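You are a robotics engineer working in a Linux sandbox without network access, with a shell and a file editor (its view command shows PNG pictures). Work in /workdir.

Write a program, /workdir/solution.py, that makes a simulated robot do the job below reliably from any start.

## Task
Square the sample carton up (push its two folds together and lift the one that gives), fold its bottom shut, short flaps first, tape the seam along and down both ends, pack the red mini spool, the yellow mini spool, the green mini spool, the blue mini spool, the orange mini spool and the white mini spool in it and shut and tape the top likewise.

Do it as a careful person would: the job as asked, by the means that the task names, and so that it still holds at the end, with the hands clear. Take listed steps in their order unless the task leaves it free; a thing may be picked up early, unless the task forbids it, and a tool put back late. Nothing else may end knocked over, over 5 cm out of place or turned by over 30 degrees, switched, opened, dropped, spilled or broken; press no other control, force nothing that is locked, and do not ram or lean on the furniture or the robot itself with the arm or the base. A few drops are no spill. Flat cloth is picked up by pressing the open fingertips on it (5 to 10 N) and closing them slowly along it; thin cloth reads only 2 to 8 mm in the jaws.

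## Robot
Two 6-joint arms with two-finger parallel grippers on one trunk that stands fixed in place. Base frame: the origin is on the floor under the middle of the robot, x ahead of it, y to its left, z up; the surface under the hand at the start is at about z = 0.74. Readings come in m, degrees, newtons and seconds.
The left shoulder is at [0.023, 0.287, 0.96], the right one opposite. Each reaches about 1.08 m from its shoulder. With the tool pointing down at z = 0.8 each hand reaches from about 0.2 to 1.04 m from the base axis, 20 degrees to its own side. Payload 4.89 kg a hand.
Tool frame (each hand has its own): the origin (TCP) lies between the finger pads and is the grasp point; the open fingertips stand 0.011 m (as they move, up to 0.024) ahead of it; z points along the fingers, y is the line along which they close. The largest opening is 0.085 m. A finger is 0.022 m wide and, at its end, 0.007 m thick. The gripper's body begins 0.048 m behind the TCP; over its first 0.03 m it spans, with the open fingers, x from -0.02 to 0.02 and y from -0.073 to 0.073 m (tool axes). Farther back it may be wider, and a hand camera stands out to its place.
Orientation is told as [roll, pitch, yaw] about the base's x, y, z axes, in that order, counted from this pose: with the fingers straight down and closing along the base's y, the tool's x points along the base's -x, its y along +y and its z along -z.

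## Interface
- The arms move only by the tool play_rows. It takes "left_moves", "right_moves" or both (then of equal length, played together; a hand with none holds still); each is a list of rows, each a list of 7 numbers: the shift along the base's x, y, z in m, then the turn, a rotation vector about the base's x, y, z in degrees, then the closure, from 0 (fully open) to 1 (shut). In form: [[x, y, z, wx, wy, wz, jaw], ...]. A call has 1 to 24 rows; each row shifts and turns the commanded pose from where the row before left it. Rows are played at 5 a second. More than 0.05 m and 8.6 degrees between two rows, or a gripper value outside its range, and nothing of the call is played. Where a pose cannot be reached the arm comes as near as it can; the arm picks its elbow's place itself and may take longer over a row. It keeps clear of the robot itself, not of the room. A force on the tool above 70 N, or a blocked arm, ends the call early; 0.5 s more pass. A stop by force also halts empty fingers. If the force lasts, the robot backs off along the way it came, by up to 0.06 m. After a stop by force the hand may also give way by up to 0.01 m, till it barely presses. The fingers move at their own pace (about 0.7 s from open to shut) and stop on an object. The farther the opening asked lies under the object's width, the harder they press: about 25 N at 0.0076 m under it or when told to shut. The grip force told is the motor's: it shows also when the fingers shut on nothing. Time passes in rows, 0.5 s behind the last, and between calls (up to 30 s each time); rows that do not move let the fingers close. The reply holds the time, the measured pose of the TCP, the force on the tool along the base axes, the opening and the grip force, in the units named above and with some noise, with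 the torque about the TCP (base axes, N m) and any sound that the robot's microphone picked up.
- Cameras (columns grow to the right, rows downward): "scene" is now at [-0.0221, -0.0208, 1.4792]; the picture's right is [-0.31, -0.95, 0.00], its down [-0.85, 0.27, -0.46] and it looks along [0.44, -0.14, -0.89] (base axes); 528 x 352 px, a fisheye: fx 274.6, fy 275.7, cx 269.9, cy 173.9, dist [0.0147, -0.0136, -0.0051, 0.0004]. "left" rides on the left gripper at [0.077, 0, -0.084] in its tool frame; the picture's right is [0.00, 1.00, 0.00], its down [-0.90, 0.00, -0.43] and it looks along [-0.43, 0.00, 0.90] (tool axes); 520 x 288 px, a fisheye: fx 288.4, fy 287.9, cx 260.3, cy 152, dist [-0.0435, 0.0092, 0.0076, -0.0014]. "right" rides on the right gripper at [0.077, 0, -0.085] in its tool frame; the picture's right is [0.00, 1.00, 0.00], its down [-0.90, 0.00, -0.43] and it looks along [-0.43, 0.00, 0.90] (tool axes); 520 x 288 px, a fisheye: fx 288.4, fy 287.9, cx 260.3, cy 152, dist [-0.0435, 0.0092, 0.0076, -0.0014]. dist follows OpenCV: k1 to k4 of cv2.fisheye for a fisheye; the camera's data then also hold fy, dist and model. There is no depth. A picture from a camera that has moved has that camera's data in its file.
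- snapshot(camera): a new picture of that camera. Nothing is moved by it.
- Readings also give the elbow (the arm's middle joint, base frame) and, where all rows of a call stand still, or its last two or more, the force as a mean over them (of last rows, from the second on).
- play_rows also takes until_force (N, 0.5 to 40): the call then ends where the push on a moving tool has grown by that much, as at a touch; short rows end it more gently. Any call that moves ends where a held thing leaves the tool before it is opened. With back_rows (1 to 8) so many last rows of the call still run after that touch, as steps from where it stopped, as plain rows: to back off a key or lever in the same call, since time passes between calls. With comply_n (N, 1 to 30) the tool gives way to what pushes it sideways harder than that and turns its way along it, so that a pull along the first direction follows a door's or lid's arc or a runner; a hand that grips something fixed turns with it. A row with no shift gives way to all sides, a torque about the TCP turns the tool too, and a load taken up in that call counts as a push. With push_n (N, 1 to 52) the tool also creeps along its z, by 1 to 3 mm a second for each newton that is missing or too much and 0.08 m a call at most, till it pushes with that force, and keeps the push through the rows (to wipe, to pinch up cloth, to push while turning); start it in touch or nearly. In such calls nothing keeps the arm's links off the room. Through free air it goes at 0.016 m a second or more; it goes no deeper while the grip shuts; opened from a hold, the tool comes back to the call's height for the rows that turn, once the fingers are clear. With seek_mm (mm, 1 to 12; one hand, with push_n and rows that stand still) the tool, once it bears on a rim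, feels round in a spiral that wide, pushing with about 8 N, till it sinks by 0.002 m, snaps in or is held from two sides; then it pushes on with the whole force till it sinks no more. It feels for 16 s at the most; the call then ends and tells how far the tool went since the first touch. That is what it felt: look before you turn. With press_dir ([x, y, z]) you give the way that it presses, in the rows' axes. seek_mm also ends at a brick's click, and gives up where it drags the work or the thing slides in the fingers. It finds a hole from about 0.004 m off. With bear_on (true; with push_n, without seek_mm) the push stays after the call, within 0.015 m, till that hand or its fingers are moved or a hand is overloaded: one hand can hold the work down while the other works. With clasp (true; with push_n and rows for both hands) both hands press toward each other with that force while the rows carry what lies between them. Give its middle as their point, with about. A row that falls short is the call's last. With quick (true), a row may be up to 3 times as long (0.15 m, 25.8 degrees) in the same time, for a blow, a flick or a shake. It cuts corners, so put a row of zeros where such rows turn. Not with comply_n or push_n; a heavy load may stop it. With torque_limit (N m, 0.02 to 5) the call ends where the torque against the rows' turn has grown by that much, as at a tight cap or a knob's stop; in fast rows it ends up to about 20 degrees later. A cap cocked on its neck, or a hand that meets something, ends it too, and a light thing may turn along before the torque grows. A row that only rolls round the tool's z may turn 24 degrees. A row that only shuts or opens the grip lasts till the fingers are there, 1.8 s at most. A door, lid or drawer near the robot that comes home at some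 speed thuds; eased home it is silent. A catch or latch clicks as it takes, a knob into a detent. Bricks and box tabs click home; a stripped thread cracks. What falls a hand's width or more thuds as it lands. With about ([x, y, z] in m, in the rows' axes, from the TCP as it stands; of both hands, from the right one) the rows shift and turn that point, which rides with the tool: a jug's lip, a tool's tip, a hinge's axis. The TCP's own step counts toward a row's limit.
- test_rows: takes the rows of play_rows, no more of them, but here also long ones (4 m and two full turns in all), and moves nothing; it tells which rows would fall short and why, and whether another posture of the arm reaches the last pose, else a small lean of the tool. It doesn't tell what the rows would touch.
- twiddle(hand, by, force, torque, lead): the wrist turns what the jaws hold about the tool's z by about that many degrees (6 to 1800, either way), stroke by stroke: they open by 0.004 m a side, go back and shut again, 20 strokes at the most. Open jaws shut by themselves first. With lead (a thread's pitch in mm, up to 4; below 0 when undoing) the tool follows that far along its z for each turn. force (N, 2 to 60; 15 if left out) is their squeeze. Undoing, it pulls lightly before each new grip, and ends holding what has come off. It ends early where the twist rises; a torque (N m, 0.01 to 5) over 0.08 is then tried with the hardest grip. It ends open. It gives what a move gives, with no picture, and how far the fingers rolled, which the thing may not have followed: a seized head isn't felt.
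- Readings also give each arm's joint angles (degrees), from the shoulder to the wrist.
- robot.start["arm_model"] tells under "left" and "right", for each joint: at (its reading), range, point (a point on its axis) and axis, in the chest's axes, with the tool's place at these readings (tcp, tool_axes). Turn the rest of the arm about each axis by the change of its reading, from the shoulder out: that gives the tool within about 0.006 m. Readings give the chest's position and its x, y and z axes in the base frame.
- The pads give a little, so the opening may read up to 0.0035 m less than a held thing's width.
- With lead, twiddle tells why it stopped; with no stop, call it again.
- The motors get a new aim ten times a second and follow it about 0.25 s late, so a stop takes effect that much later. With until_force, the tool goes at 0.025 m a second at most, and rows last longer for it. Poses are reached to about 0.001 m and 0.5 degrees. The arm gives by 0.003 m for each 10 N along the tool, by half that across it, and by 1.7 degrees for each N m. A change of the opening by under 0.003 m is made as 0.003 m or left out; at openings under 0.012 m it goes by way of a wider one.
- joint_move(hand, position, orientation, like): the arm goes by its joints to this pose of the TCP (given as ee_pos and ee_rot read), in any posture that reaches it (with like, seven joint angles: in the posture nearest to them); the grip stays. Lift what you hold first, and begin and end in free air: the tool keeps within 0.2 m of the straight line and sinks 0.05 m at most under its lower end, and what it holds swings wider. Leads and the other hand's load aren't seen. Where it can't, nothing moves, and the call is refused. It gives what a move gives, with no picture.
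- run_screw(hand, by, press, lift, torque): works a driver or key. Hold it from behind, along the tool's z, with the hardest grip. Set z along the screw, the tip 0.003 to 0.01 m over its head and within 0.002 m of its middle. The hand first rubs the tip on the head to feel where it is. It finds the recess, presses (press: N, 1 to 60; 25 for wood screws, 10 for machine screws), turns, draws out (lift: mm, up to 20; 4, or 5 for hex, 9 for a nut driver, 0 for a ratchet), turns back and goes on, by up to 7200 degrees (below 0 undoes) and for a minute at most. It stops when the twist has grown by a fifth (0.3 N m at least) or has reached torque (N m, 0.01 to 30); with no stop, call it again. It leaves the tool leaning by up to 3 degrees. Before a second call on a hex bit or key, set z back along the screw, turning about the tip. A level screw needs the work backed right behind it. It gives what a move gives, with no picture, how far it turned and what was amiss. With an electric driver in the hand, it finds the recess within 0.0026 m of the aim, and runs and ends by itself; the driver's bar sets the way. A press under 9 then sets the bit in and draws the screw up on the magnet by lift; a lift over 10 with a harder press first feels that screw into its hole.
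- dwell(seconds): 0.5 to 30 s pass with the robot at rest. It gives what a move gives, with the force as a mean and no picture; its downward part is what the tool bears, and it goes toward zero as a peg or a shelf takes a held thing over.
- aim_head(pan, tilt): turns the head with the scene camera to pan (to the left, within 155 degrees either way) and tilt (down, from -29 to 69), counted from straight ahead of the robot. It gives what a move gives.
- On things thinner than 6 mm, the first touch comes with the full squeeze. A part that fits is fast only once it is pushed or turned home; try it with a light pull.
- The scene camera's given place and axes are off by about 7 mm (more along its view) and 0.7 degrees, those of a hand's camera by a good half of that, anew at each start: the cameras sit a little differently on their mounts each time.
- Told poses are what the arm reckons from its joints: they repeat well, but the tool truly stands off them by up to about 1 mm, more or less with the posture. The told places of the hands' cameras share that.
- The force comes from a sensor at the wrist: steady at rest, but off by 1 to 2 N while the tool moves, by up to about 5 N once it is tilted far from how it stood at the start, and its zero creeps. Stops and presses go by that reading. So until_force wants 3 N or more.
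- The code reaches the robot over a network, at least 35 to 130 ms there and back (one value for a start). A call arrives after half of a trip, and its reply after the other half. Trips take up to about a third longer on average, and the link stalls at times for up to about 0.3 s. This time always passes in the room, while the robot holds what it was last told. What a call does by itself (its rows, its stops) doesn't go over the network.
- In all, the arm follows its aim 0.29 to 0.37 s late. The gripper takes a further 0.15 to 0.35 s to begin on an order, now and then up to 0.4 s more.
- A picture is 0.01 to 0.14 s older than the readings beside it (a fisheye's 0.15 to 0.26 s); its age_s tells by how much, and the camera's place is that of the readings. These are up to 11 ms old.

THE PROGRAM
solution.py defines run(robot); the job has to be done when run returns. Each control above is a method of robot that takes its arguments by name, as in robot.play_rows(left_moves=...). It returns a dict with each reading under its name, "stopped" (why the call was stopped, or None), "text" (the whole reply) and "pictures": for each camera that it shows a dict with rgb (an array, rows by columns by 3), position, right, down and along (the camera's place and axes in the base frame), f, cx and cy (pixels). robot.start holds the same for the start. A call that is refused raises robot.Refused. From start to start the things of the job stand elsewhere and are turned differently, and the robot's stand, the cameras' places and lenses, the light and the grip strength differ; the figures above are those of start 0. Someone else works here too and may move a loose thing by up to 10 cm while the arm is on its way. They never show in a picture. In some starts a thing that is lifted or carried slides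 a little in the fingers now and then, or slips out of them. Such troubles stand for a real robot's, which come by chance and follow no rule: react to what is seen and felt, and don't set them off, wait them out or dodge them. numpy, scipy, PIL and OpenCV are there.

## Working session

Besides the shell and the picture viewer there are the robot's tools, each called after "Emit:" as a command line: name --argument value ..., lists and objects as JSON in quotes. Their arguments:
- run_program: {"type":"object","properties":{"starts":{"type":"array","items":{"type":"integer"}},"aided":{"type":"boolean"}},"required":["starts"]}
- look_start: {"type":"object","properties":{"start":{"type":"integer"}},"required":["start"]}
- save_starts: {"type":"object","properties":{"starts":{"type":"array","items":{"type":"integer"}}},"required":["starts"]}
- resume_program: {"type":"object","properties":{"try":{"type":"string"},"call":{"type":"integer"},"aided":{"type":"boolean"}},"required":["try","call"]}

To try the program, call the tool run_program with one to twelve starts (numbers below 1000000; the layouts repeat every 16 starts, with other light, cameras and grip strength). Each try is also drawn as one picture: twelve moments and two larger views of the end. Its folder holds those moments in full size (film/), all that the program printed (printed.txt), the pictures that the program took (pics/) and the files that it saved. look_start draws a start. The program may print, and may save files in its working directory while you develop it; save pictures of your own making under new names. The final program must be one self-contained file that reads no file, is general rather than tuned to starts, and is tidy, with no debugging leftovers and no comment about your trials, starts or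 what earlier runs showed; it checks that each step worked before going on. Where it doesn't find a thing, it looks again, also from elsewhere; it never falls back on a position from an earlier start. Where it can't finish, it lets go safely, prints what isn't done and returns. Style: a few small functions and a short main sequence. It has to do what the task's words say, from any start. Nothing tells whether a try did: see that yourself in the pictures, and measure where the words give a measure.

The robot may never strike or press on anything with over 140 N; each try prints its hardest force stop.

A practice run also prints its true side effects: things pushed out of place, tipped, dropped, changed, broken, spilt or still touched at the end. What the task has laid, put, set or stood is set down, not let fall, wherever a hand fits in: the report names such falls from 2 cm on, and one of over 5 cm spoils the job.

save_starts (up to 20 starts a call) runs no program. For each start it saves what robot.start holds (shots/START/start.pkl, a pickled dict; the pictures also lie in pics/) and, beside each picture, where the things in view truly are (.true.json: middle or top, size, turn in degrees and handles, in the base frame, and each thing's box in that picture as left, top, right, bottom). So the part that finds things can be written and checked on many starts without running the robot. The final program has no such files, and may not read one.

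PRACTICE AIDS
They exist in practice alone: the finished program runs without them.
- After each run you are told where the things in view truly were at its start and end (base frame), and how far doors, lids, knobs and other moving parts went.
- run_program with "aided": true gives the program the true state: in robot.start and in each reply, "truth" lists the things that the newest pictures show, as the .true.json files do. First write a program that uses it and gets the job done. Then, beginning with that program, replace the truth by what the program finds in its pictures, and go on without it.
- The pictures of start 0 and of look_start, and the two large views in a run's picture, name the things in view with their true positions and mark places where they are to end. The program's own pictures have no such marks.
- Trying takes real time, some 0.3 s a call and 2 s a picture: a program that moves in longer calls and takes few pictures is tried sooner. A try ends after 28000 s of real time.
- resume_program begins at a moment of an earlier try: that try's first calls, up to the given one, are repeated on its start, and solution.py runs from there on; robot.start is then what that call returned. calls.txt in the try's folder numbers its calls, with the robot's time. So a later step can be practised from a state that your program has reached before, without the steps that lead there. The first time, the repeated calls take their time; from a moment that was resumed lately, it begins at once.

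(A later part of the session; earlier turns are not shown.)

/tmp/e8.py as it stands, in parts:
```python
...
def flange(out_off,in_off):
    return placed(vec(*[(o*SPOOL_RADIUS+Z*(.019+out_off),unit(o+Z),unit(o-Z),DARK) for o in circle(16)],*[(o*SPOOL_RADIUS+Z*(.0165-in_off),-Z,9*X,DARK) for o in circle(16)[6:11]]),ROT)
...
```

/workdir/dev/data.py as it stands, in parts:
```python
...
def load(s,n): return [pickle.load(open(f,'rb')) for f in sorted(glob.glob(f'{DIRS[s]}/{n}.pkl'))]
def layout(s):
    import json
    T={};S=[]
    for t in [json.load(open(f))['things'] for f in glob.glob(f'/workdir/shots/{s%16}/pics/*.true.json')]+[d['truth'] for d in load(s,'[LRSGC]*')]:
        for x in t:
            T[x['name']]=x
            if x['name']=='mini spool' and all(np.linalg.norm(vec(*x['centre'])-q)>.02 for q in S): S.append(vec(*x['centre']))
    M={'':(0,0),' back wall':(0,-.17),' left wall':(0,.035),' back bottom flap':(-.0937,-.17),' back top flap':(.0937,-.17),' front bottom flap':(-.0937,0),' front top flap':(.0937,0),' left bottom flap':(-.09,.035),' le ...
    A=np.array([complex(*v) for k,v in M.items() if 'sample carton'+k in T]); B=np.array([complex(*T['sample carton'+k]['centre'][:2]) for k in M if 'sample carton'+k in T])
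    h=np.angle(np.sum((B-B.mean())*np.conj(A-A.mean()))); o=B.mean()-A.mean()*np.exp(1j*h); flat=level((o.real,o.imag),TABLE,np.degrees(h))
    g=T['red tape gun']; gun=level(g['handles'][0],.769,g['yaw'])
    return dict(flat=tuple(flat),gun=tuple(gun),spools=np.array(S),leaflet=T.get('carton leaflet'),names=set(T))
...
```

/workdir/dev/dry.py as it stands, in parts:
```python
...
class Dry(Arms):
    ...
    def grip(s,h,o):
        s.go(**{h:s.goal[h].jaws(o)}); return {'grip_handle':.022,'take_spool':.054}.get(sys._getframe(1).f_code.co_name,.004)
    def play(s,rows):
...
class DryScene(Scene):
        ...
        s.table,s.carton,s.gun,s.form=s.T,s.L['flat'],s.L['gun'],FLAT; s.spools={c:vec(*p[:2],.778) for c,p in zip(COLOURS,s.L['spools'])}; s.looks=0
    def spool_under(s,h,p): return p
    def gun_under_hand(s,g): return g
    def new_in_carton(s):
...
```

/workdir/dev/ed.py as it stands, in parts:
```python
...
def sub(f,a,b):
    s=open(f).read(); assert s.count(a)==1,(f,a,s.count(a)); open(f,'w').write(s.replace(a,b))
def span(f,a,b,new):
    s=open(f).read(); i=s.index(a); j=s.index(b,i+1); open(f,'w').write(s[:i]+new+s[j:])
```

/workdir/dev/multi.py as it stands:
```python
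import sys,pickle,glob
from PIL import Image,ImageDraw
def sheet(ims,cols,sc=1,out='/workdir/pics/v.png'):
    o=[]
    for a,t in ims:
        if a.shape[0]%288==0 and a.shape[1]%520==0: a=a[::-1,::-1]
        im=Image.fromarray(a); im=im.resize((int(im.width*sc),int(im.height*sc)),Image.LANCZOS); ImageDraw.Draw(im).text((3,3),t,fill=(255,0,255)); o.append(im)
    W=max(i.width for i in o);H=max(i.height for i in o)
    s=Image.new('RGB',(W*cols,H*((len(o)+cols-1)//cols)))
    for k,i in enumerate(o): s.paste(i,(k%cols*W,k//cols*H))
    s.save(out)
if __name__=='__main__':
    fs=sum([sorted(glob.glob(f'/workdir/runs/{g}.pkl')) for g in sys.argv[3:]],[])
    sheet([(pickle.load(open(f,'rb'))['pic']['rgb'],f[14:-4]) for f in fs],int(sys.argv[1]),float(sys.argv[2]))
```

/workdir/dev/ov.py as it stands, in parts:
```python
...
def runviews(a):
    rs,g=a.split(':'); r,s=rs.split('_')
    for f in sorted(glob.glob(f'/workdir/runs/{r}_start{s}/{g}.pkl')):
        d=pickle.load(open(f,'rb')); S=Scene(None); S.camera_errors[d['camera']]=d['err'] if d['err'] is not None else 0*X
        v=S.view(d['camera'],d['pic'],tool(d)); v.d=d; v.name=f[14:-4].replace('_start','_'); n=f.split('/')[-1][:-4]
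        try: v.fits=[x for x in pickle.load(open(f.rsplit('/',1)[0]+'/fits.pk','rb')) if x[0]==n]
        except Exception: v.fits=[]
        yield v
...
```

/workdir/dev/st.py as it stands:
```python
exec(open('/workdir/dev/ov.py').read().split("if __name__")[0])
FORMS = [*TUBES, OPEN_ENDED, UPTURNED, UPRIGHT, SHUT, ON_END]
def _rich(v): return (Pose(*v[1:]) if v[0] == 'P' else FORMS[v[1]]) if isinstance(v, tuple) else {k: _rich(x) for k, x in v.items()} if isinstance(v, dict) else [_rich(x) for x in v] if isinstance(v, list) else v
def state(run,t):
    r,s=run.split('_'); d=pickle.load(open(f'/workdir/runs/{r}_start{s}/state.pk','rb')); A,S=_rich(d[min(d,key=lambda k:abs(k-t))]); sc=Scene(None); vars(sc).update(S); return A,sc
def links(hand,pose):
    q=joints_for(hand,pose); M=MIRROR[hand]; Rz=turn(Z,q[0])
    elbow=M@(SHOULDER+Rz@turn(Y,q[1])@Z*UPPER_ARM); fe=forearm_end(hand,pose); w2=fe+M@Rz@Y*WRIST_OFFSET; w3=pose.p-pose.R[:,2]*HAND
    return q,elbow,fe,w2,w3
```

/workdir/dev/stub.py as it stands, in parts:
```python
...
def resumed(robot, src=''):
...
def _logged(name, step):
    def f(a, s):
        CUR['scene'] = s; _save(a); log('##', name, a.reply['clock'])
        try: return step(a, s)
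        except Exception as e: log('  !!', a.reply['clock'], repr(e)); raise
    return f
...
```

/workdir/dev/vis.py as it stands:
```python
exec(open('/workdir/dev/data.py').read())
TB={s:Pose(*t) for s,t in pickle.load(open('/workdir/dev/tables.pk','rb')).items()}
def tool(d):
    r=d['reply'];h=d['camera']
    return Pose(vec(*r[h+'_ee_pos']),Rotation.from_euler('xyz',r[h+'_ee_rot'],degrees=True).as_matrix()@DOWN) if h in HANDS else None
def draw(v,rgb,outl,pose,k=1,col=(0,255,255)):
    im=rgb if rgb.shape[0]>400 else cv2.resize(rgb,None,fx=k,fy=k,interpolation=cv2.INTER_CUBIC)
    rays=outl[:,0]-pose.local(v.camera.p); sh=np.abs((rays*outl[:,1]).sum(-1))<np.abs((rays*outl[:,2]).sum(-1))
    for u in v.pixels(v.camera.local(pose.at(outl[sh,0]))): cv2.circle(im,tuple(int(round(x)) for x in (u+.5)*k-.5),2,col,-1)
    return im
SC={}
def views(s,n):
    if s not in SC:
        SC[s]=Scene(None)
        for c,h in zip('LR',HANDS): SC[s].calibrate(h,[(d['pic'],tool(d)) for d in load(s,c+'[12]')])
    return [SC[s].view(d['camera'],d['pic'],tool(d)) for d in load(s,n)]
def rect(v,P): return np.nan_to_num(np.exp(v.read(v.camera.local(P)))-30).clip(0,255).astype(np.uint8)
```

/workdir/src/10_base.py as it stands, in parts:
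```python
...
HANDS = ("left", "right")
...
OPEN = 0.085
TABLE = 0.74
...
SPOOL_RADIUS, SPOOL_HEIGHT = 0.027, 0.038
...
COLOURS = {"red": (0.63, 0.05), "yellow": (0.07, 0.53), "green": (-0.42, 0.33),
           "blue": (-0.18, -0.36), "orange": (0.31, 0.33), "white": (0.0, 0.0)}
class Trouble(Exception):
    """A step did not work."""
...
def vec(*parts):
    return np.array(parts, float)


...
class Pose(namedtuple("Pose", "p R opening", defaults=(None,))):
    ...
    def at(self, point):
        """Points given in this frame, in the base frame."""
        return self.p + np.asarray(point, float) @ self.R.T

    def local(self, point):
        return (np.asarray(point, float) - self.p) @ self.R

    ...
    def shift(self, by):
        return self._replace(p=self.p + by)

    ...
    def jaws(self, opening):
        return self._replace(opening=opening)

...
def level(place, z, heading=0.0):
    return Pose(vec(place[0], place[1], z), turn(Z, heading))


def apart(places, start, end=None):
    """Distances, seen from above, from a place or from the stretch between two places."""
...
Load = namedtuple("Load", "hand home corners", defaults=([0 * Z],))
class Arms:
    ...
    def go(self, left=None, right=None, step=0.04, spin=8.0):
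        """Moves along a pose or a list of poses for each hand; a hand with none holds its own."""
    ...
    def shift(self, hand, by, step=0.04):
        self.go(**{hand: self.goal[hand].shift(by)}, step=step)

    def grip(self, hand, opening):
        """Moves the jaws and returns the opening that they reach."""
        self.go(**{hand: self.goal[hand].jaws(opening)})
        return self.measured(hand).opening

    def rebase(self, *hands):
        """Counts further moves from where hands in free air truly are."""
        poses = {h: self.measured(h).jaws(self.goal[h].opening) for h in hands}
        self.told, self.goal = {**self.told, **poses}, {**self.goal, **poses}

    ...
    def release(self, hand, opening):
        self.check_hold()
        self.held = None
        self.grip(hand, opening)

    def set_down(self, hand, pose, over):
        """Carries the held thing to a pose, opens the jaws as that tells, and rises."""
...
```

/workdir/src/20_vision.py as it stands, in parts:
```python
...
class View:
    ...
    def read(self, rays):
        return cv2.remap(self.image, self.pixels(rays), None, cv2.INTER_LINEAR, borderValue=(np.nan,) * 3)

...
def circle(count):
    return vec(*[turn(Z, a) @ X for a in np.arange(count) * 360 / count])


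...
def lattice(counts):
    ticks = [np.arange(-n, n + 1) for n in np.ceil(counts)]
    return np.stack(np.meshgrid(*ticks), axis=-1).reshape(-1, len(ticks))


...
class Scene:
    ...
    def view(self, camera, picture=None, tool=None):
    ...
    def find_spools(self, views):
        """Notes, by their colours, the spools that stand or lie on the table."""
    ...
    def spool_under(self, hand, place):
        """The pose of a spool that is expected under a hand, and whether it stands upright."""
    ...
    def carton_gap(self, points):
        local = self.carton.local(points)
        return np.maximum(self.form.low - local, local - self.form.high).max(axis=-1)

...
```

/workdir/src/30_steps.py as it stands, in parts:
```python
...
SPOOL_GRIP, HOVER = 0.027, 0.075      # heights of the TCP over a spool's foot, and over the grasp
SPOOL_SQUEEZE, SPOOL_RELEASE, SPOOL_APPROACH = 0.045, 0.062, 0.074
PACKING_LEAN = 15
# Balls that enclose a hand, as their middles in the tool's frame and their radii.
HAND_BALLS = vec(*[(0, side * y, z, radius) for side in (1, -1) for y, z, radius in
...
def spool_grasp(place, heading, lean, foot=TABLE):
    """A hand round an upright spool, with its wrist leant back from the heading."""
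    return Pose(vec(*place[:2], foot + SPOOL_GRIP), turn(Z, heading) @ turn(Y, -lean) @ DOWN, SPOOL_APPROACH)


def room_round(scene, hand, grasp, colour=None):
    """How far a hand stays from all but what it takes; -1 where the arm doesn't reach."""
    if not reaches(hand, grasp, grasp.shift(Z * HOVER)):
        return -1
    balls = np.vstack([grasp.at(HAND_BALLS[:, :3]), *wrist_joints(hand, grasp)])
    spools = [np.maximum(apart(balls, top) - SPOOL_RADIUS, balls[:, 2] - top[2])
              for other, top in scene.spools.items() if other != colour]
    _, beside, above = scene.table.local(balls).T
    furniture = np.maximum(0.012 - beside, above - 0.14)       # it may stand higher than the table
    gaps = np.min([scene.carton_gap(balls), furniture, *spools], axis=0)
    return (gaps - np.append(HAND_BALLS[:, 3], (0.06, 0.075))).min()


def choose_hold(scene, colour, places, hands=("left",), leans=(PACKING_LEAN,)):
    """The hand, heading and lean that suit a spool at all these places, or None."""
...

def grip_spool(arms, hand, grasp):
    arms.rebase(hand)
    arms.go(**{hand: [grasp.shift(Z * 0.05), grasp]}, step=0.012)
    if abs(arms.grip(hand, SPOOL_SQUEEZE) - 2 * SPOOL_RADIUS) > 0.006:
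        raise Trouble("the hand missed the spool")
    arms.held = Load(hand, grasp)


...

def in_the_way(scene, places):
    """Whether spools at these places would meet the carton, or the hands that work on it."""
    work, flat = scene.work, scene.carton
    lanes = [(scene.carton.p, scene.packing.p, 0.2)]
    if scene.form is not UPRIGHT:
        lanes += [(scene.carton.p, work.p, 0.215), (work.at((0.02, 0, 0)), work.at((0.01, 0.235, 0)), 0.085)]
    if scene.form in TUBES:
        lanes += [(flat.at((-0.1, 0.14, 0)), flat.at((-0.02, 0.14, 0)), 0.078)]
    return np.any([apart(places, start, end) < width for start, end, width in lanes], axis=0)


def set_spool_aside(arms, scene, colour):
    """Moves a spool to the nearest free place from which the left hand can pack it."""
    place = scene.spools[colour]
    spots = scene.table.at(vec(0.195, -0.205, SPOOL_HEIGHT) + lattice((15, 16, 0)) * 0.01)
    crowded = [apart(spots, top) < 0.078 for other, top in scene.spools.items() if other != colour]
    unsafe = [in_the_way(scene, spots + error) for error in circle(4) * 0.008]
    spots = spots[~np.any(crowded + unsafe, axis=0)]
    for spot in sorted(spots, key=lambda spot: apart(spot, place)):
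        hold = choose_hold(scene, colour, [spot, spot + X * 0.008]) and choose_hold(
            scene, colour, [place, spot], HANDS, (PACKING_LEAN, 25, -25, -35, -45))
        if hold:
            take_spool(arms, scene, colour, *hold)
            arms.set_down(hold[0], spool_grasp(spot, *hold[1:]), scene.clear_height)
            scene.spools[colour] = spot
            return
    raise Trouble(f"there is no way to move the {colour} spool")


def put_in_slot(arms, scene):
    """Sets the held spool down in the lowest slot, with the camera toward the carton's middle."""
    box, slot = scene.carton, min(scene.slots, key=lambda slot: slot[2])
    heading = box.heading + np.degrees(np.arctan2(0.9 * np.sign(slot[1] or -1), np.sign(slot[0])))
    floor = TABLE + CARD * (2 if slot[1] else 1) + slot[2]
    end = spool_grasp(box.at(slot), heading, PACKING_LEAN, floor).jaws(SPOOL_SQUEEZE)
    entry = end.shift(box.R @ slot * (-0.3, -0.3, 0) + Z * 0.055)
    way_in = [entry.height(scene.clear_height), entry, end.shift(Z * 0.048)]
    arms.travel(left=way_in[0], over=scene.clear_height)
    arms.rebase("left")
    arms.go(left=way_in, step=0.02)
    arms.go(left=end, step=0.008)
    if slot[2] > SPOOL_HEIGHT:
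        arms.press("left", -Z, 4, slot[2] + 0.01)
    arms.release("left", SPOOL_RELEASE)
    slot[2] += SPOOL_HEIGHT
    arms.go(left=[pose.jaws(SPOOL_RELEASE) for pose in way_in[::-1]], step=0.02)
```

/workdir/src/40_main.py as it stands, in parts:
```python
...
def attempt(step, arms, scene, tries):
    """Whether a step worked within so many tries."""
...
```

```bash
cd /workdir && cat dev/ov.py && ls runs/054_start133/*.pkl | tail -12 && ls runs/054_start133/pics | tail -12 && python3 dev/ov.py 2 1.3 '054_133:p044*' '054_133:p045*' '054_133:p046*' '054_133:p047*'
```

```text
# ov.py cols scale RUN_START:glob ... -> pictures with the best fit drawn
exec(open('/workdir/dev/vis.py').read())
def runviews(a):
    rs,g=a.split(':'); r,s=rs.split('_')
    for f in sorted(glob.glob(f'/workdir/runs/{r}_start{s}/{g}.pkl')):
        d=pickle.load(open(f,'rb')); S=Scene(None); S.camera_errors[d['camera']]=d['err'] if d['err'] is not None else 0*X
        v=S.view(d['camera'],d['pic'],tool(d)); v.d=d; v.name=f[14:-4].replace('_start','_'); n=f.split('/')[-1][:-4]
        try: v.fits=[x for x in pickle.load(open(f.rsplit('/',1)[0]+'/fits.pk','rb')) if x[0]==n]
        except Exception: v.fits=[]
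        yield v
if __name__=='__main__':
    ims=[]
    for a in sys.argv[3:]:
        for v in runviews(a):
            im=cv2.resize(v.d['pic']['rgb'],None,fx=2,fy=2,interpolation=cv2.INTER_CUBIC); t=v.name
            if v.fits: _,o,p,sc=max(v.fits,key=lambda x:x[3]); draw(v,im,o,Pose(*p),2); t+=f' {sc:.2f}'
            ims.append((im,t))
    sheet(ims,int(sys.argv[1]),float(sys.argv[2])/2)
runs/054_start133/p051_find_carton.pkl
runs/054_start133/p052_survey.pkl
runs/054_start133/p053_survey.pkl
runs/054_start133/p054_survey.pkl
runs/054_start133/p055_survey.pkl
runs/054_start133/p056_survey.pkl
runs/054_start133/p057_find_carton.pkl
runs/054_start133/p058_survey.pkl
runs/054_start133/p059_survey.pkl
runs/054_start133/p060_survey.pkl
runs/054_start133/p061_survey.pkl
runs/054_start133/p062_survey.pkl
355_right.json
355_right.png
358_left.json
358_left.png
360_left.json
360_left.png
362_left.json
362_left.png
364_left.json
364_left.png
366_left.json
366_left.png
```

View /workdir/pics/v.png

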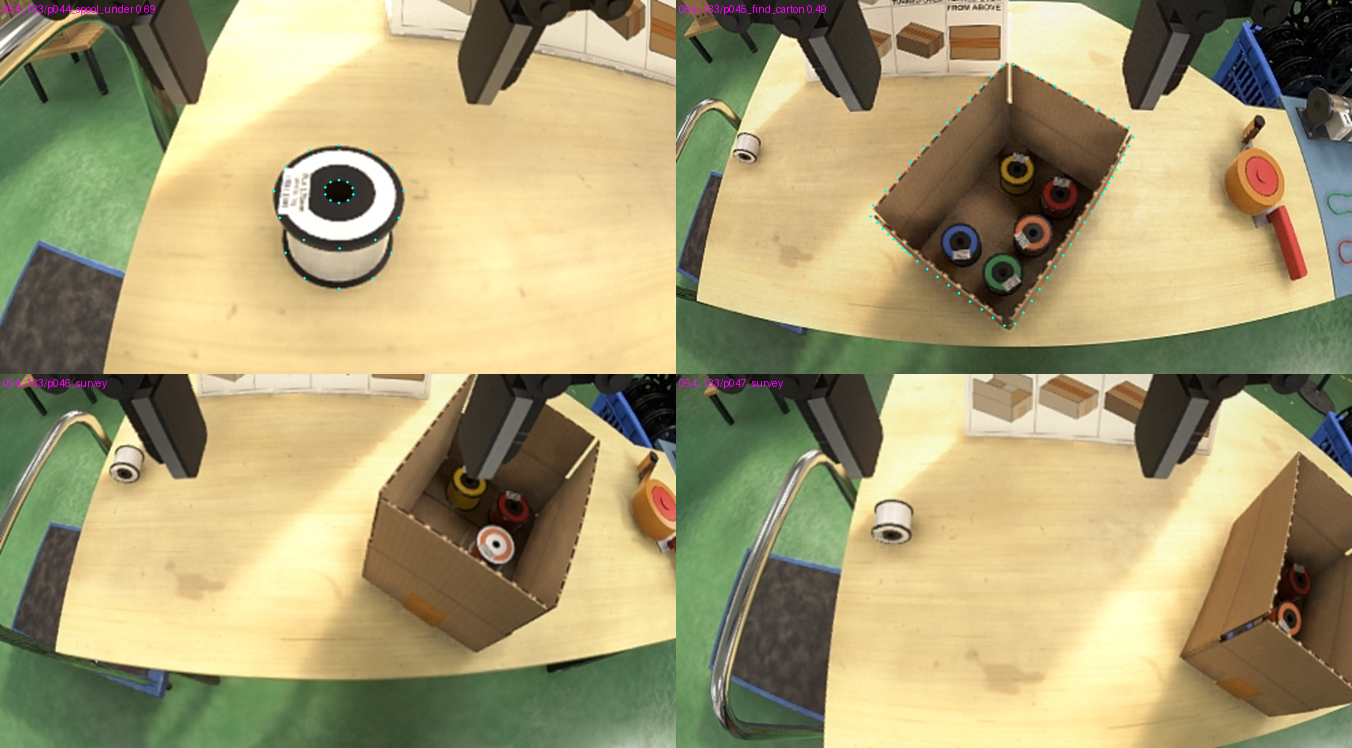

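```bash
cd /workdir && cat dev/vis.py && head -20 dev/data.py && cat > /tmp/f1.py <<'EOF'
exec(open('/workdir/dev/st.py').read())
import time
log=lambda *a:0
for run in ('056_104','056_111','056_132'):
    d=f'/workdir/runs/{run[:3]}_start{run[4:]}'
    laid=pickle.load(open(d+'/laid.pk','rb')); _,s=state(run,1e4); old=dict(s.spools)
    V=list(runviews(run+':p*survey'))[-3:]; t=time.time(); s.find_spools(V)
    print(run,f'{time.time()-t:.1f}s',{c+('*' if c in laid else ''):(int(apart(s.spools[c],old[c])*1000) if c in s.spools else None) for c in old})
    for v in runviews(run+':near_*'):
        c=v.name.split('near_')[1]; s.view=lambda h:v
        try:
            p,up=s.spool_under('left',s.spools[c]); T=min((x for x in v.d['truth'] if x['name']=='mini spool'),key=lambda x:apart(vec(*x['centre']),p.p))
            print('  ',c,up,np.round((p.p-T['centre'])[:2]*1000),round((p.heading-laid[c][1]+90)%180-90),T['tilt'])
        except Exception as e: print('  ',c,repr(e))
_,s=state('054_133',713); V=list(runviews('054_133:p04[678]_survey')); s.find_spools(V); print(s.spools, s.table.local(s.spools['white']) if s.spools else '')
EOF
python3 /tmp/f1.py
```

```text
exec(open('/workdir/dev/data.py').read())
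TB={s:Pose(*t) for s,t in pickle.load(open('/workdir/dev/tables.pk','rb')).items()}
def tool(d):
    r=d['reply'];h=d['camera']
    return Pose(vec(*r[h+'_ee_pos']),Rotation.from_euler('xyz',r[h+'_ee_rot'],degrees=True).as_matrix()@DOWN) if h in HANDS else None
def draw(v,rgb,outl,pose,k=1,col=(0,255,255)):
    im=rgb if rgb.shape[0]>400 else cv2.resize(rgb,None,fx=k,fy=k,interpolation=cv2.INTER_CUBIC)
    rays=outl[:,0]-pose.local(v.camera.p); sh=np.abs((rays*outl[:,1]).sum(-1))<np.abs((rays*outl[:,2]).sum(-1))
    for u in v.pixels(v.camera.local(pose.at(outl[sh,0]))): cv2.circle(im,tuple(int(round(x)) for x in (u+.5)*k-.5),2,col,-1)
    return im
SC={}
def views(s,n):
    if s not in SC:
        SC[s]=Scene(None)
        for c,h in zip('LR',HANDS): SC[s].calibrate(h,[(d['pic'],tool(d)) for d in load(s,c+'[12]')])
    return [SC[s].view(d['camera'],d['pic'],tool(d)) for d in load(s,n)]
def rect(v,P): return np.nan_to_num(np.exp(v.read(v.camera.local(P)))-30).clip(0,255).astype(np.uint8)
import glob,pickle,numpy as np,re,sys
sys.path.insert(0,'/workdir/dev')
exec(''.join(open(f).read() for f in sorted(glob.glob('/workdir/src/*.py'))))
from multi import sheet
np.set_printoptions(precision=4,suppress=True,linewidth=200)
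DIRS={int(d.split('start')[1]):d for d in sorted(glob.glob('/workdir/runs/039_*')+glob.glob('/workdir/runs/040_*'))}
def load(s,n): return [pickle.load(open(f,'rb')) for f in sorted(glob.glob(f'{DIRS[s]}/{n}.pkl'))]
def layout(s):
    import json
    T={};S=[]
    for t in [json.load(open(f))['things'] for f in glob.glob(f'/workdir/shots/{s%16}/pics/*.true.json')]+[d['truth'] for d in load(s,'[LRSGC]*')]:
        for x in t:
            T[x['name']]=x
            if x['name']=='mini spool' and all(np.linalg.norm(vec(*x['centre'])-q)>.02 for q in S): S.append(vec(*x['centre']))
    M={'':(0,0),' back wall':(0,-.17),' left wall':(0,.035),' back bottom flap':(-.0937,-.17),' back top flap':(.0937,-.17),' front bottom flap':(-.0937,0),' front top flap':(.0937,0),' left bottom flap':(-.09,.035),' left top flap':(.09,.035),' right bottom flap':(-.09,-.205)}
    A=np.array([complex(*v) for k,v in M.items() if 'sample carton'+k in T]); B=np.array([complex(*T['sample carton'+k]['centre'][:2]) for k in M if 'sample carton'+k in T])
    h=np.angle(np.sum((B-B.mean())*np.conj(A-A.mean()))); o=B.mean()-A.mean()*np.exp(1j*h); flat=level((o.real,o.imag),TABLE,np.degrees(h))
    g=T['red tape gun']; gun=level(g['handles'][0],.769,g['yaw'])
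    return dict(flat=tuple(flat),gun=tuple(gun),spools=np.array(S),leaflet=T.get('carton leaflet'),names=set(T))
try: LAY=pickle.load(open('/workdir/dev/lay.pk','rb'))
056_104 7.1s {'blue': 0, 'orange': 0, 'white': 0, 'red*': 8, 'yellow*': 10, 'green*': 6}
   green False [-2.  1.] 1 90
   red False [-2. -0.] 0 90
   yellow False [-2.  1.] 0 90
056_111 7.1s {'red*': 12, 'yellow*': 9, 'green*': 8, 'blue*': 6, 'orange*': 9, 'white*': 5}
   blue False [-2. -0.] 0 90
   green False [-1.  0.] 0 90
   orange False [-2. -1.] 0 90
   red False [-3.  0.] 0 90
   white False [-2.  1.] 4 90
   yellow False [-1. -2.] -1 90
056_132 7.2s {'red': 0, 'yellow': 0, 'green*': 8, 'blue*': 9, 'orange*': 6, 'white*': 8}
   blue False [-0.  1.] 0 90
   green False [-1. -1.] 1 90
   orange False [-1.  0.] 1 90
   white False [-1. -0.] 1 90
{'white': array([0.7912, 0.3483, 0.778 ])} [ 0.309 -0.087  0.038]
```

```bash
cd /workdir && cat > /tmp/f2.py <<'EOF'
exec(open('/workdir/dev/st.py').read())
log=lambda *a:0
for d in sorted(glob.glob('/workdir/runs/05[234]_*')):
    run=d[-12:].replace('start','')
    _,s=state(run,19); old=dict(s.spools)
    if not old or s.table is None: print(run,'none'); continue
    V=[v for v in runviews(run+':p00[1-6]_survey') if v.d['camera']=='left']
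    V=[s.view('left',v.d['pic'],tool(v.d)) for v in V]
    s.find_spools(V)
    print(run,len(s.spools),[(int(apart(s.spools[c],old[c])*1000) if c in s.spools else None) for c in old],flush=True)
EOF
timeout 560 python3 /tmp/f2.py
```

```text
052_100 6 [0, 0, 0, 0, 0]
052_101 6 [0, 0, 0, 0, 0]
052_102 6 [0, 0, 0, 0, 0]
052_103 6 [0, 0, 0, 0, 0]
052_104 6 [0, 0, 0, 0, 0, 0]
052_105 6 [0, 0, 0, 0, 0]
052_106 6 [0, 0, 0, 0, 0]
052_107 6 [0, 0, 0, 0, 0]
052_108 6 [0, 0, 0, 0, 0]
052_109 6 [0, 0, 0, 0, 0]
052_110 6 [0, 0, 0, 0, 0]
052_111 6 [0, 0, 0, 0, 0]
053_108 6 [0, 0, 0, 0, 0]
053_112 6 [0, 0, 0, 0, 0]
053_113 6 [0, 0, 0, 0, 0]
053_114 6 [0, 0, 0, 0, 0]
053_115 6 [0, 0, 0, 0, 0]
053_116 6 [0, 0, 0, 0, 0]
053_117 6 [0, 0, 0, 0, 0]
053_118 6 [0, 0, 0, 0, 0]
053_119 6 [0, 0, 0, 0, 0]
053_120 6 [0, 0, 0, 0, 0, 0]
053_121 6 [0, 0, 0, 0, 0]
053_122 6 [0, 0, 0, 0, 0]
054_123 6 [0, 0, 0, 0, 0]
054_124 6 [0, 0, 0, 0, 0]
054_125 6 [0, 0, 0, 0, 0]
054_126 6 [0, 0, 0, 0, 0]
054_127 6 [0, 0, 0, 0, 0]
054_128 6 [0, 0, 0, 0, 0]
054_129 6 [0, 0, 0, 0, 0, 0]
054_130 6 [0, 0, 0, 0, 0]
054_131 6 [0, 0, 0, 0, 0]
054_132 6 [0, 0, 0, 0, 0]
054_133 6 [0, 0, 0, 0, 0]
054_134 6 [0, 0, 0, 0, 0]
```

```bash
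cd /workdir && for s in 104 111 132; do tail -1 runs/056_start$s/calls.txt; done; grep " 713.0" runs/054_start133/calls.txt; cat dev/ed.py
```

```text
51 106.4 s play_rows
86 184.5 s play_rows
62 130.2 s play_rows
272 713.0 s play_rows
B,V,S,M=['/workdir/src/'+n for n in('10_base.py','20_vision.py','30_steps.py','40_main.py')]
def sub(f,a,b):
    s=open(f).read(); assert s.count(a)==1,(f,a,s.count(a)); open(f,'w').write(s.replace(a,b))
def span(f,a,b,new):
    s=open(f).read(); i=s.index(a); j=s.index(b,i+1); open(f,'w').write(s[:i]+new+s[j:])
```

```bash
cd /workdir && cat > /tmp/p1.py <<'EOF'
exec(open('/workdir/dev/ed.py').read())
s=open(S).read()
i=s.index('def in_the_way'); j=s.index('def set_spool_aside'); in_the_way=s[i:j]
span(S,'def grip_spool','def put_in_slot',in_the_way+'''def free_spots(scene, colour, near):
    """Places out of the way from which the left hand can pack a spool, the nearest first."""
    spots = scene.table.at(vec(0.195, -0.205, SPOOL_HEIGHT) + lattice((15, 16, 0)) * 0.01)
    crowded = [apart(spots, top) < 0.078 for other, top in scene.spools.items() if other != colour]
    unsafe = [in_the_way(scene, spots + error) for error in circle(4) * 0.008]
    spots = sorted(spots[~np.any(crowded + unsafe, axis=0)], key=lambda spot: apart(spot, near))
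    return (spot for spot in spots if choose_hold(scene, colour, [spot, spot + X * 0.008]))


def hover(arms, scene, hand, grasp):
    arms.park(*set(HANDS) - {hand})
    arms.travel(**{hand: grasp.shift(Z * HOVER).jaws(OPEN)}, over=scene.clear_height)


def grip_spool(arms, hand, grasp):
    arms.rebase(hand)
    arms.go(**{hand: [grasp.shift(Z * 0.05), grasp]}, step=0.012)
    if abs(arms.grip(hand, SPOOL_SQUEEZE) - 2 * SPOOL_RADIUS) > 0.006:
        raise Trouble("the hand missed the spool")
    arms.held = Load(hand, grasp)


def stand_spool_up(arms, scene, colour, lying):
    """Takes a spool that lies on its side across its winding and sets it down on a flange."""
    grasps = [(hand, lean, spool_grasp(lying.p, lying.heading + end, lean))
              for hand, lean, end in product(HANDS, (40, -50, 30, -40, 20), (0, 180))]
    grasps = [(hand, lean, grasp) for hand, lean, grasp in grasps if room_round(scene, hand, grasp) > 0]
    for spot in free_spots(scene, colour, lying.p):
        for hand, lean, grasp in grasps:
            hold = choose_hold(scene, colour, [spot], (hand,), (lean - 82 * np.sign(lean),))
            if hold:
                hover(arms, scene, hand, grasp)
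                grip_spool(arms, hand, grasp)
                arms.set_down(hand, spool_grasp(spot, *hold[1:], TABLE + 0.003), scene.clear_height)
                scene.spools[colour] = spot
                return


def take_spool(arms, scene, colour, hand, heading, lean):
    place = scene.spools.pop(colour)
    hover(arms, scene, hand, spool_grasp(place, heading, lean))
    spool, upright = scene.spool_under(hand, place)
    if not upright:
        stand_spool_up(arms, scene, colour, spool)
        raise Trouble(f"the {colour} spool lay on its side")
    grip_spool(arms, hand, spool_grasp(spool.p, heading, lean))


def set_spool_aside(arms, scene, colour):
    place = scene.spools[colour]
    for spot in free_spots(scene, colour, place):
        hold = choose_hold(scene, colour, [place, spot], HANDS, (PACKING_LEAN, 25, -25, -35, -45))
        if hold:
            take_spool(arms, scene, colour, *hold)
            arms.set_down(hold[0], spool_grasp(spot, *hold[1:]), scene.clear_height)
            scene.spools[colour] = spot
            return
    raise Trouble(f"there is no way to move the {colour} spool")


''')
sub(S,'''    furniture = np.maximum(0.012 - beside, above - 0.14)       # it may stand higher than the table
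    gaps = np.min([scene.carton_gap(balls), furniture, *spools], axis=0)''','''    furniture = np.maximum(0.012 - beside, above - 0.14)       # it may stand higher than the table
    gaps = np.min([scene.carton_gap(balls), above, furniture, *spools], axis=0)''')
EOF
python3 /tmp/p1.py && cat > /tmp/e9.py <<'EOF'
exec(open('/workdir/dev/st.py').read())
import collections,itertools
class Stop(Exception): pass
class A:
    def park(s,*a): pass
    def travel(s,over=0,**k): raise Stop(*k)
_fs=free_spots
def free_spots(*a):
    if not sys._getframe(1).f_locals.get('grasps',1): raise Stop('nograsp')
    return _fs(*a)
rng=np.random.default_rng(1)
for run in('054_126','054_132','054_128','054_124','054_133','054_134'):
  L=open(f'/workdir/runs/{run[:3]}_start{run[4:]}/log.txt').read(); C=collections.Counter(); why=[]
  for c,t in dict(re.findall(r'## pack the (\w+) spool (\S+)',L)[::-1]).items():
    _,s=state(run,float(t)+(22 if c=='red' else 0))
    if c not in s.spools: continue
    p0=s.spools.pop(c)
    for i in range(12):
        p=p0+((s.carton.p-p0)*rng.uniform(0,1)*(i%2)+rng.normal(0,.04,3))*(1,1,0); t=s.table.local(p)
        if s.carton_gap(p)<.03 or t[0]<.02 or t[1]>-.02 or any(apart(p,q)<.056 for q in s.spools.values()): continue
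        try: stand_spool_up(A(),s,c,level(p,p[2],rng.uniform(-90,90))); C['nospot']+=1
        except Stop as e:
            C[e.args[0]]+=1
            if e.args[0]=='nograsp': why.append(f'g{s.carton_gap(p)*1000:.0f},n{min([apart(p,q) for k,q in s.spools.items()]+[1])*1000:.0f},x{p[0]:.2f},e{-t[1]*1000:.0f}')
  print(run,'lying',dict(C),why,flush=True)
EOF
timeout 560 python3 /tmp/e9.py
```

```text
054_126 lying {'nograsp': 13, 'left': 28, 'right': 1} ['g341,n1000,x1.05,e188', 'g300,n1000,x1.04,e230', 'g347,n1000,x1.01,e149', 'g103,n1000,x0.87,e353', 'g274,n1000,x1.02,e250', 'g354,n1000,x1.04,e165', 'g43,n216,x0.85,e414', 'g110,n193,x0.89,e361', 'g210,n103,x0.96,e287', 'g147,n59,x0.81,e257', 'g38,n142,x0.76,e358', 'g289,n179,x0.74,e38', 'g121,n69,x0.70,e211']
054_132 lying {'left': 47, 'nograsp': 4} ['g50,n255,x0.73,e411', 'g107,n255,x0.84,e421', 'g95,n230,x0.79,e397', 'g106,n57,x0.65,e286']
054_128 lying {'left': 14, 'nograsp': 19} ['g37,n1000,x0.82,e246', 'g199,n1000,x0.88,e91', 'g118,n107,x0.89,e197', 'g85,n149,x0.90,e241', 'g113,n162,x0.96,e252', 'g123,n157,x0.97,e245', 'g79,n148,x0.88,e237', 'g93,n128,x0.86,e206', 'g101,n151,x0.93,e246', 'g64,n180,x0.91,e275', 'g78,n163,x0.77,e163', 'g155,n109,x0.82,e100', 'g180,n96,x1.02,e211', 'g184,n81,x1.00,e193', 'g180,n82,x1.01,e199', 'g248,n111,x1.03,e133', 'g164,n69,x0.99,e212', 'g178,n59,x0.97,e178', 'g217,n135,x1.06,e192']
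054_124 lying {'left': 40, 'nograsp': 5, 'right': 1} ['g150,n259,x0.90,e360', 'g284,n70,x0.77,e107', 'g50,n173,x0.69,e340', 'g38,n157,x0.72,e372', 'g136,n66,x0.80,e306']
054_133 lying {'left': 42} []
054_134 lying {'left': 41, 'nograsp': 6} ['g140,n1000,x0.94,e449', 'g317,n1000,x0.99,e271', 'g55,n223,x0.81,e462', 'g33,n188,x0.71,e423', 'g38,n181,x0.69,e401', 'g32,n195,x0.65,e379']
```

```bash
cd /workdir && cat > /tmp/p2.py <<'EOF'
exec(open('/workdir/dev/ed.py').read())
span(S,'def grip_spool','def take_spool','''def grip_spool(arms, hand, grasp, width=2 * SPOOL_RADIUS):
    arms.rebase(hand)
    arms.go(**{hand: [grasp.shift(Z * 0.05), grasp]}, step=0.012)
    if abs(arms.grip(hand, width - SPOOL_SQUEEZE) - width) > 0.006:
        raise Trouble("the hand missed the spool")
    arms.held = Load(hand, grasp)


def stand_spool_up(arms, scene, colour, lying):
    """Sets a lying spool on a flange or, failing that, lays it where that can be done next."""
    across = [(end, lean, lean - 82 * np.sign(lean), 2 * SPOOL_RADIUS)
              for lean in (40, -50, 30, -40, 20) for end in (0, 180)]
    by_flanges = [(end, lean, lean, SPOOL_HEIGHT) for lean in LEANS for end in (90, -90)]
    for (end, first, last, width), hand in product(across + by_flanges, HANDS):
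        grasp = spool_grasp(lying.p, lying.heading + end, first).jaws(width + 0.02)
        if room_round(scene, hand, grasp) <= 0:
            continue
        for spot in free_spots(scene, colour, scene.table.at((0.1, -0.15, 0))):
            hold = choose_hold(scene, colour, [spot], (hand,), (last,))
            if hold:
                hover(arms, scene, hand, grasp)
                grip_spool(arms, hand, grasp, width)
                arms.set_down(hand, spool_grasp(spot, *hold[1:], TABLE + 0.002), scene.clear_height)
                scene.spools[colour] = spot
                return


''')
sub(S,'''SPOOL_SQUEEZE, SPOOL_RELEASE, SPOOL_APPROACH = 0.045, 0.062, 0.074
PACKING_LEAN = 15
''','''SPOOL_SQUEEZE = 0.009                 # how far under a spool's width the jaws are driven
SPOOL_RELEASE, SPOOL_APPROACH = 0.062, 0.074
PACKING_LEAN = 15
LEANS = PACKING_LEAN, 25, -25, -35, -45
''')
sub(S,'HANDS, (PACKING_LEAN, 25, -25, -35, -45))','HANDS, LEANS)')
sub(S,'PACKING_LEAN, floor).jaws(SPOOL_SQUEEZE)','PACKING_LEAN, floor).jaws(arms.goal["left"].opening)')
EOF
python3 /tmp/p2.py && cat > /tmp/e9.py <<'EOF'
exec(open('/workdir/dev/st.py').read())
import collections,itertools
class A:
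    def set_down(s,hand,pose,o):
        f=sys._getframe(1).f_locals; s.out=(f['width'],f['spot'],f['hold'][1]+90)
hover=grip_spool=lambda *a:0
rng=np.random.default_rng(1)
for run in('054_126','054_132','054_128','054_124','054_134'):
  L=open(f'/workdir/runs/{run[:3]}_start{run[4:]}/log.txt').read(); C=collections.Counter(); why=[]
  for c,t in dict(re.findall(r'## pack the (\w+) spool (\S+)',L)[::-1]).items():
    _,s=state(run,float(t)+(22 if c=='red' else 0))
    if c not in s.spools: continue
    p0=s.spools.pop(c)
    for i in range(12):
        p=p0+((s.carton.p-p0)*rng.uniform(0,1)*(i%2)+rng.normal(0,.04,3))*(1,1,0); t=s.table.local(p)
        if s.carton_gap(p)<.03 or t[0]<.02 or t[1]>-.02 or any(apart(p,q)<.056 for q in s.spools.values()): continue
        h=rng.uniform(-90,90); r='loop'
        for n in range(3):
            a=A(); a.out=None; stand_spool_up(a,s,c,level(p,p[2],h)); s.spools.pop(c,0)
            if not a.out: r=f'none{n}'; why.append(f'g{s.carton_gap(p)*1000:.0f},n{min([apart(p,q) for k,q in s.spools.items()]+[1])*1000:.0f},x{p[0]:.2f}'); break
            if a.out[0]>.05: r=f'ok{n}'; break
            p,h=a.out[1:]
        C[r]+=1
  print(run,dict(C),why,flush=True)
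EOF
timeout 560 python3 /tmp/e9.py
```

```text
054_126 {'none0': 4, 'ok0': 29, 'ok1': 9} ['g341,n1000,x1.05', 'g300,n1000,x1.04', 'g274,n1000,x1.02', 'g43,n216,x0.85']
054_132 {'ok0': 47, 'ok1': 3, 'none0': 1} ['g106,n57,x0.65']
054_128 {'ok0': 14, 'none0': 13, 'ok1': 6} ['g37,n1000,x0.82', 'g113,n162,x0.96', 'g123,n157,x0.97', 'g79,n148,x0.88', 'g93,n128,x0.86', 'g64,n180,x0.91', 'g180,n96,x1.02', 'g184,n81,x1.00', 'g180,n82,x1.01', 'g248,n111,x1.03', 'g164,n69,x0.99', 'g178,n59,x0.97', 'g217,n135,x1.06']
054_124 {'ok0': 41, 'ok1': 3, 'ok2': 1, 'none0': 1} ['g136,n66,x0.80']
054_134 {'ok0': 42, 'ok1': 4} []
```

```bash
cd /workdir && cat > dev/t11.py <<'EOF'
def test(robot):
    "stands lying spools up"
    a, s = resumed(robot, '056'); s.spools = {}
    def one(a, s, c):
        hold = choose_hold(s, c, [s.spool(c)], HANDS, LEANS)
        if not hold: raise Trouble('no hold')
        p = s.spools[c]; take_spool(a, s, c, *hold); a.release(hold[0], .074); a.shift(hold[0], Z * .07); s.spools[c] = p
    for c in COLOURS: print(c, attempt(_logged(c, partial(one, c=c)), a, s, 4))
    a.park(*HANDS)
EOF
dev/build t11
```

```text
(no output)
```

Emit:
resume_program --try "056_start111" --call 86

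```text
start 111: the program ran to its end; ended at 528 s after 150 calls; force stops 0; side effects: none; picture: runs/057_start111/film.png
truly, at the start (base frame, m): sample carton middle [0.714, -0.151, 0.742], turned -89.0 degrees; mini spool middle [0.555, 0.032, 0.759], turned 9.0 degrees; sample carton inside top [0.669, -0.151, 0.828], turned -89.0 degrees; mini spool middle [0.578, 0.217, 0.759], turned -21.0 degrees; mini spool middle [0.803, 0.199, 0.759], turned 164.0 degrees; mini spool middle [0.703, 0.112, 0.759], turned 0.0 degrees; mini spool middle [0.673, 0.236, 0.759], turned 49.0 degrees; mini spool middle [0.783, 0.04, 0.759], turned 13.0 degrees; sample carton back bottom flap middle [0.622, -0.322, 0.752], turned to 0.0 degrees (shut 90.0, open 0.0); sample carton front bottom flap middle [0.62, -0.152, 0.742], turned to 0.0 degrees (shut 90.0, open 0.0); sample carton left bottom flap middle [0.623, -0.117, 0.749], turned to 0.0 degrees (shut 90.0, open 0.0); sample carton back wall middle [0.716, -0.32, 0.752], turned to 178.0 degrees (shut 90.0, open 0.0); sample carton left wall middle [0.713, -0.115, 0.749], turned to 2.0 degrees (shut 90.0, open 0.0); sample carton back top flap middle [0.81, -0.319, 0.752], turned to 0.0 degrees (shut 90.0, open 0.0); sample carton front top flap middle [0.807, -0.149, 0.742], turned to 0.0 degrees (shut 90.0, open 0.0); sample carton left top flap middle [0.803, -0.114, 0.749], turned to 0.0 degrees (shut 90.0, open 0.0)
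truly, at the end (base frame, m): sample carton middle [0.714, -0.151, 0.742], turned -89.0 degrees; mini spool middle [0.556, 0.142, 0.759], turned 12.0 degrees; sample carton inside top [0.669, -0.151, 0.828], turned -89.0 degrees; mini spool middle [0.586, 0.22, 0.759], turned -22.0 degrees; mini spool middle [0.635, 0.15, 0.759], turned 99.0 degrees; mini spool middle [0.528, 0.27, 0.759], turned 104.0 degrees; mini spool middle [0.665, 0.23, 0.759], turned 54.0 degrees; mini spool middle [0.538, 0.062, 0.759], turned 49.0 degrees; sample carton back bottom flap middle [0.622, -0.322, 0.752], turned to 0.0 degrees (shut 90.0, open 0.0); sample carton back wall middle [0.716, -0.32, 0.752], turned to 178.0 degrees (shut 90.0, open 0.0)
truly, parts that move: sample carton back bottom flap turns from 90 (shut) to 0 (open) degrees: 0 at the start, 0 to 0 on the way, 0 at the end; sample carton front bottom flap turns from 90 (shut) to 0 (open) degrees: 0 at the start, 0 to 0 on the way, 0 at the end; sample carton left bottom flap turns from 90 (shut) to 0 (open) degrees: 0 at the start, 0 to 0 on the way, 0 at the end; sample carton back wall turns from 90 (shut) to 0 (open) degrees: 178 at the start, 178 to 178 on the way, 178 at the end; sample carton left wall turns from 90 (shut) to 0 (open) degrees: 2 at the start, 2 to 2 on the way, 2 at the end; sample carton back top flap turns from 90 (shut) to 0 (open) degrees: 0 at the start, 0 to 0 on the way, 0 at the end; sample carton front top flap turns from 90 (shut) to 0 (open) degrees: 0 at the start, 0 to 0 on the way, 0 at the end; sample carton left top flap turns from 90 (shut) to 0 (open) degrees: 0 at the start, 0 to 0 on the way, 0 at the end
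Trouble: the red spool lay on its side
red True
Trouble: the yellow spool lay on its side
yellow True
Trouble: the green spool lay on its side
green True
Trouble: the blue spool lay on its side
blue True
Trouble: the orange spool lay on its side
orange True
Trouble: the white spool lay on its side
white True
```

```bash
cd /workdir && python3 - <<'EOF'
exec(open('/workdir/dev/ed.py').read())
D='/workdir/dev/dry.py'
sub(D,"'take_spool':.054","'grip_spool':.054")
sub(D,"def spool_under(s,h,p): return p","def spool_under(s,h,p): return level(p,p[2]),True")
sub(D,"def gun_under_hand(s,g): return g","def gun_under_hand(s,g,e): return g")
EOF
dev/build t10; timeout 500 python3 dev/dry.py 2>&1 | cut -c1-420
```

```text
0 831.0 ml-30 ml0 ml0 ml-50 mr-140/-45 G G pl-90 pl-10 pl-30/25 pl-20 pl0 pl-50 pl0 G {'ton up/lead1:l': [30, 85, 14, 130, 94, -69]} 
1 770.0 ml-50 ml10 G G pl0 pl0 pl0 pl-10 pl0 pl0 G {} 
2 785.0 ml10 ml-30 G G pl0 pl-40 pl0 pl0 pl0 pl0 G {'tom up/quarter_turn.tr:l:trolley': (0.01, 'w1')} 
3 754.0 ml0 ml40 G pl0 pl0 pl0 pl0 pl0 pl0 G {} 
4 746.0 ml0 G pl0 pl0 pl0 pl0 pl0 pl0 G {} 
5 775.0 ml0 ml-30 G G pl0 pl0 pl-20 pl0 pl0 pl0 G {} 
6 749.0 ml0 ml0 G pl0 pl0 pl0 pl0 pl0 pl0 G {'tom up/quarter_turn.tr:l:trolley': (0.014, 'w1')} 
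7 785.0 mr-140/-45 ml-30 G pl0 pl0 pl20 pl-40/25 pl0 pl-10 pl-40 G {} 
8 733.0 G pl0 pl0 pl-20 pl0 pl-10 pl0 G {} 
9 755.0 ml-30 ml-30 G pl-30 pl0 pl0 pl0 pl-30 pl0 G {} 
10 754.0 ml-10 ml0 G pl0 pl0 pl0 pl0 pl0 pl0 G {'bottom/tape_seam.tr:gun-box': 0.023, 'he top/tape_seam.tr:gun-box': 0.023} 
11 803.0 ml0 ml-40 ml0 ml0 G G pl0 pl-30 pl0 pl0 pl-40 pl-40 G {'tom up/quarter_turn.tr:l:trolley': (0.011, 'w1')} 
12 802.0 ml0 ml30 ml0 G G pl0 pl0 pl0 pl0 pl0 pl0 G {'tom up/quarter_turn.tr:l:trolley': (0.012, 'w1')} 
13 775.0 ml0 G G pl30 pl0 pl0 pl0 pl-20 pl0 G {} 
14 764.0 ml-50 ml-60 G pl0 pl0 pl0 pl0 pl0 pl10/25 pl0 G {} 
15 775.0 ml0 ml0 G G pl0 pl0 pl0 pl0 pl0 pl0 G {'tom up/quarter_turn.tr:l:trolley': (0.012, 'w1')} 
```

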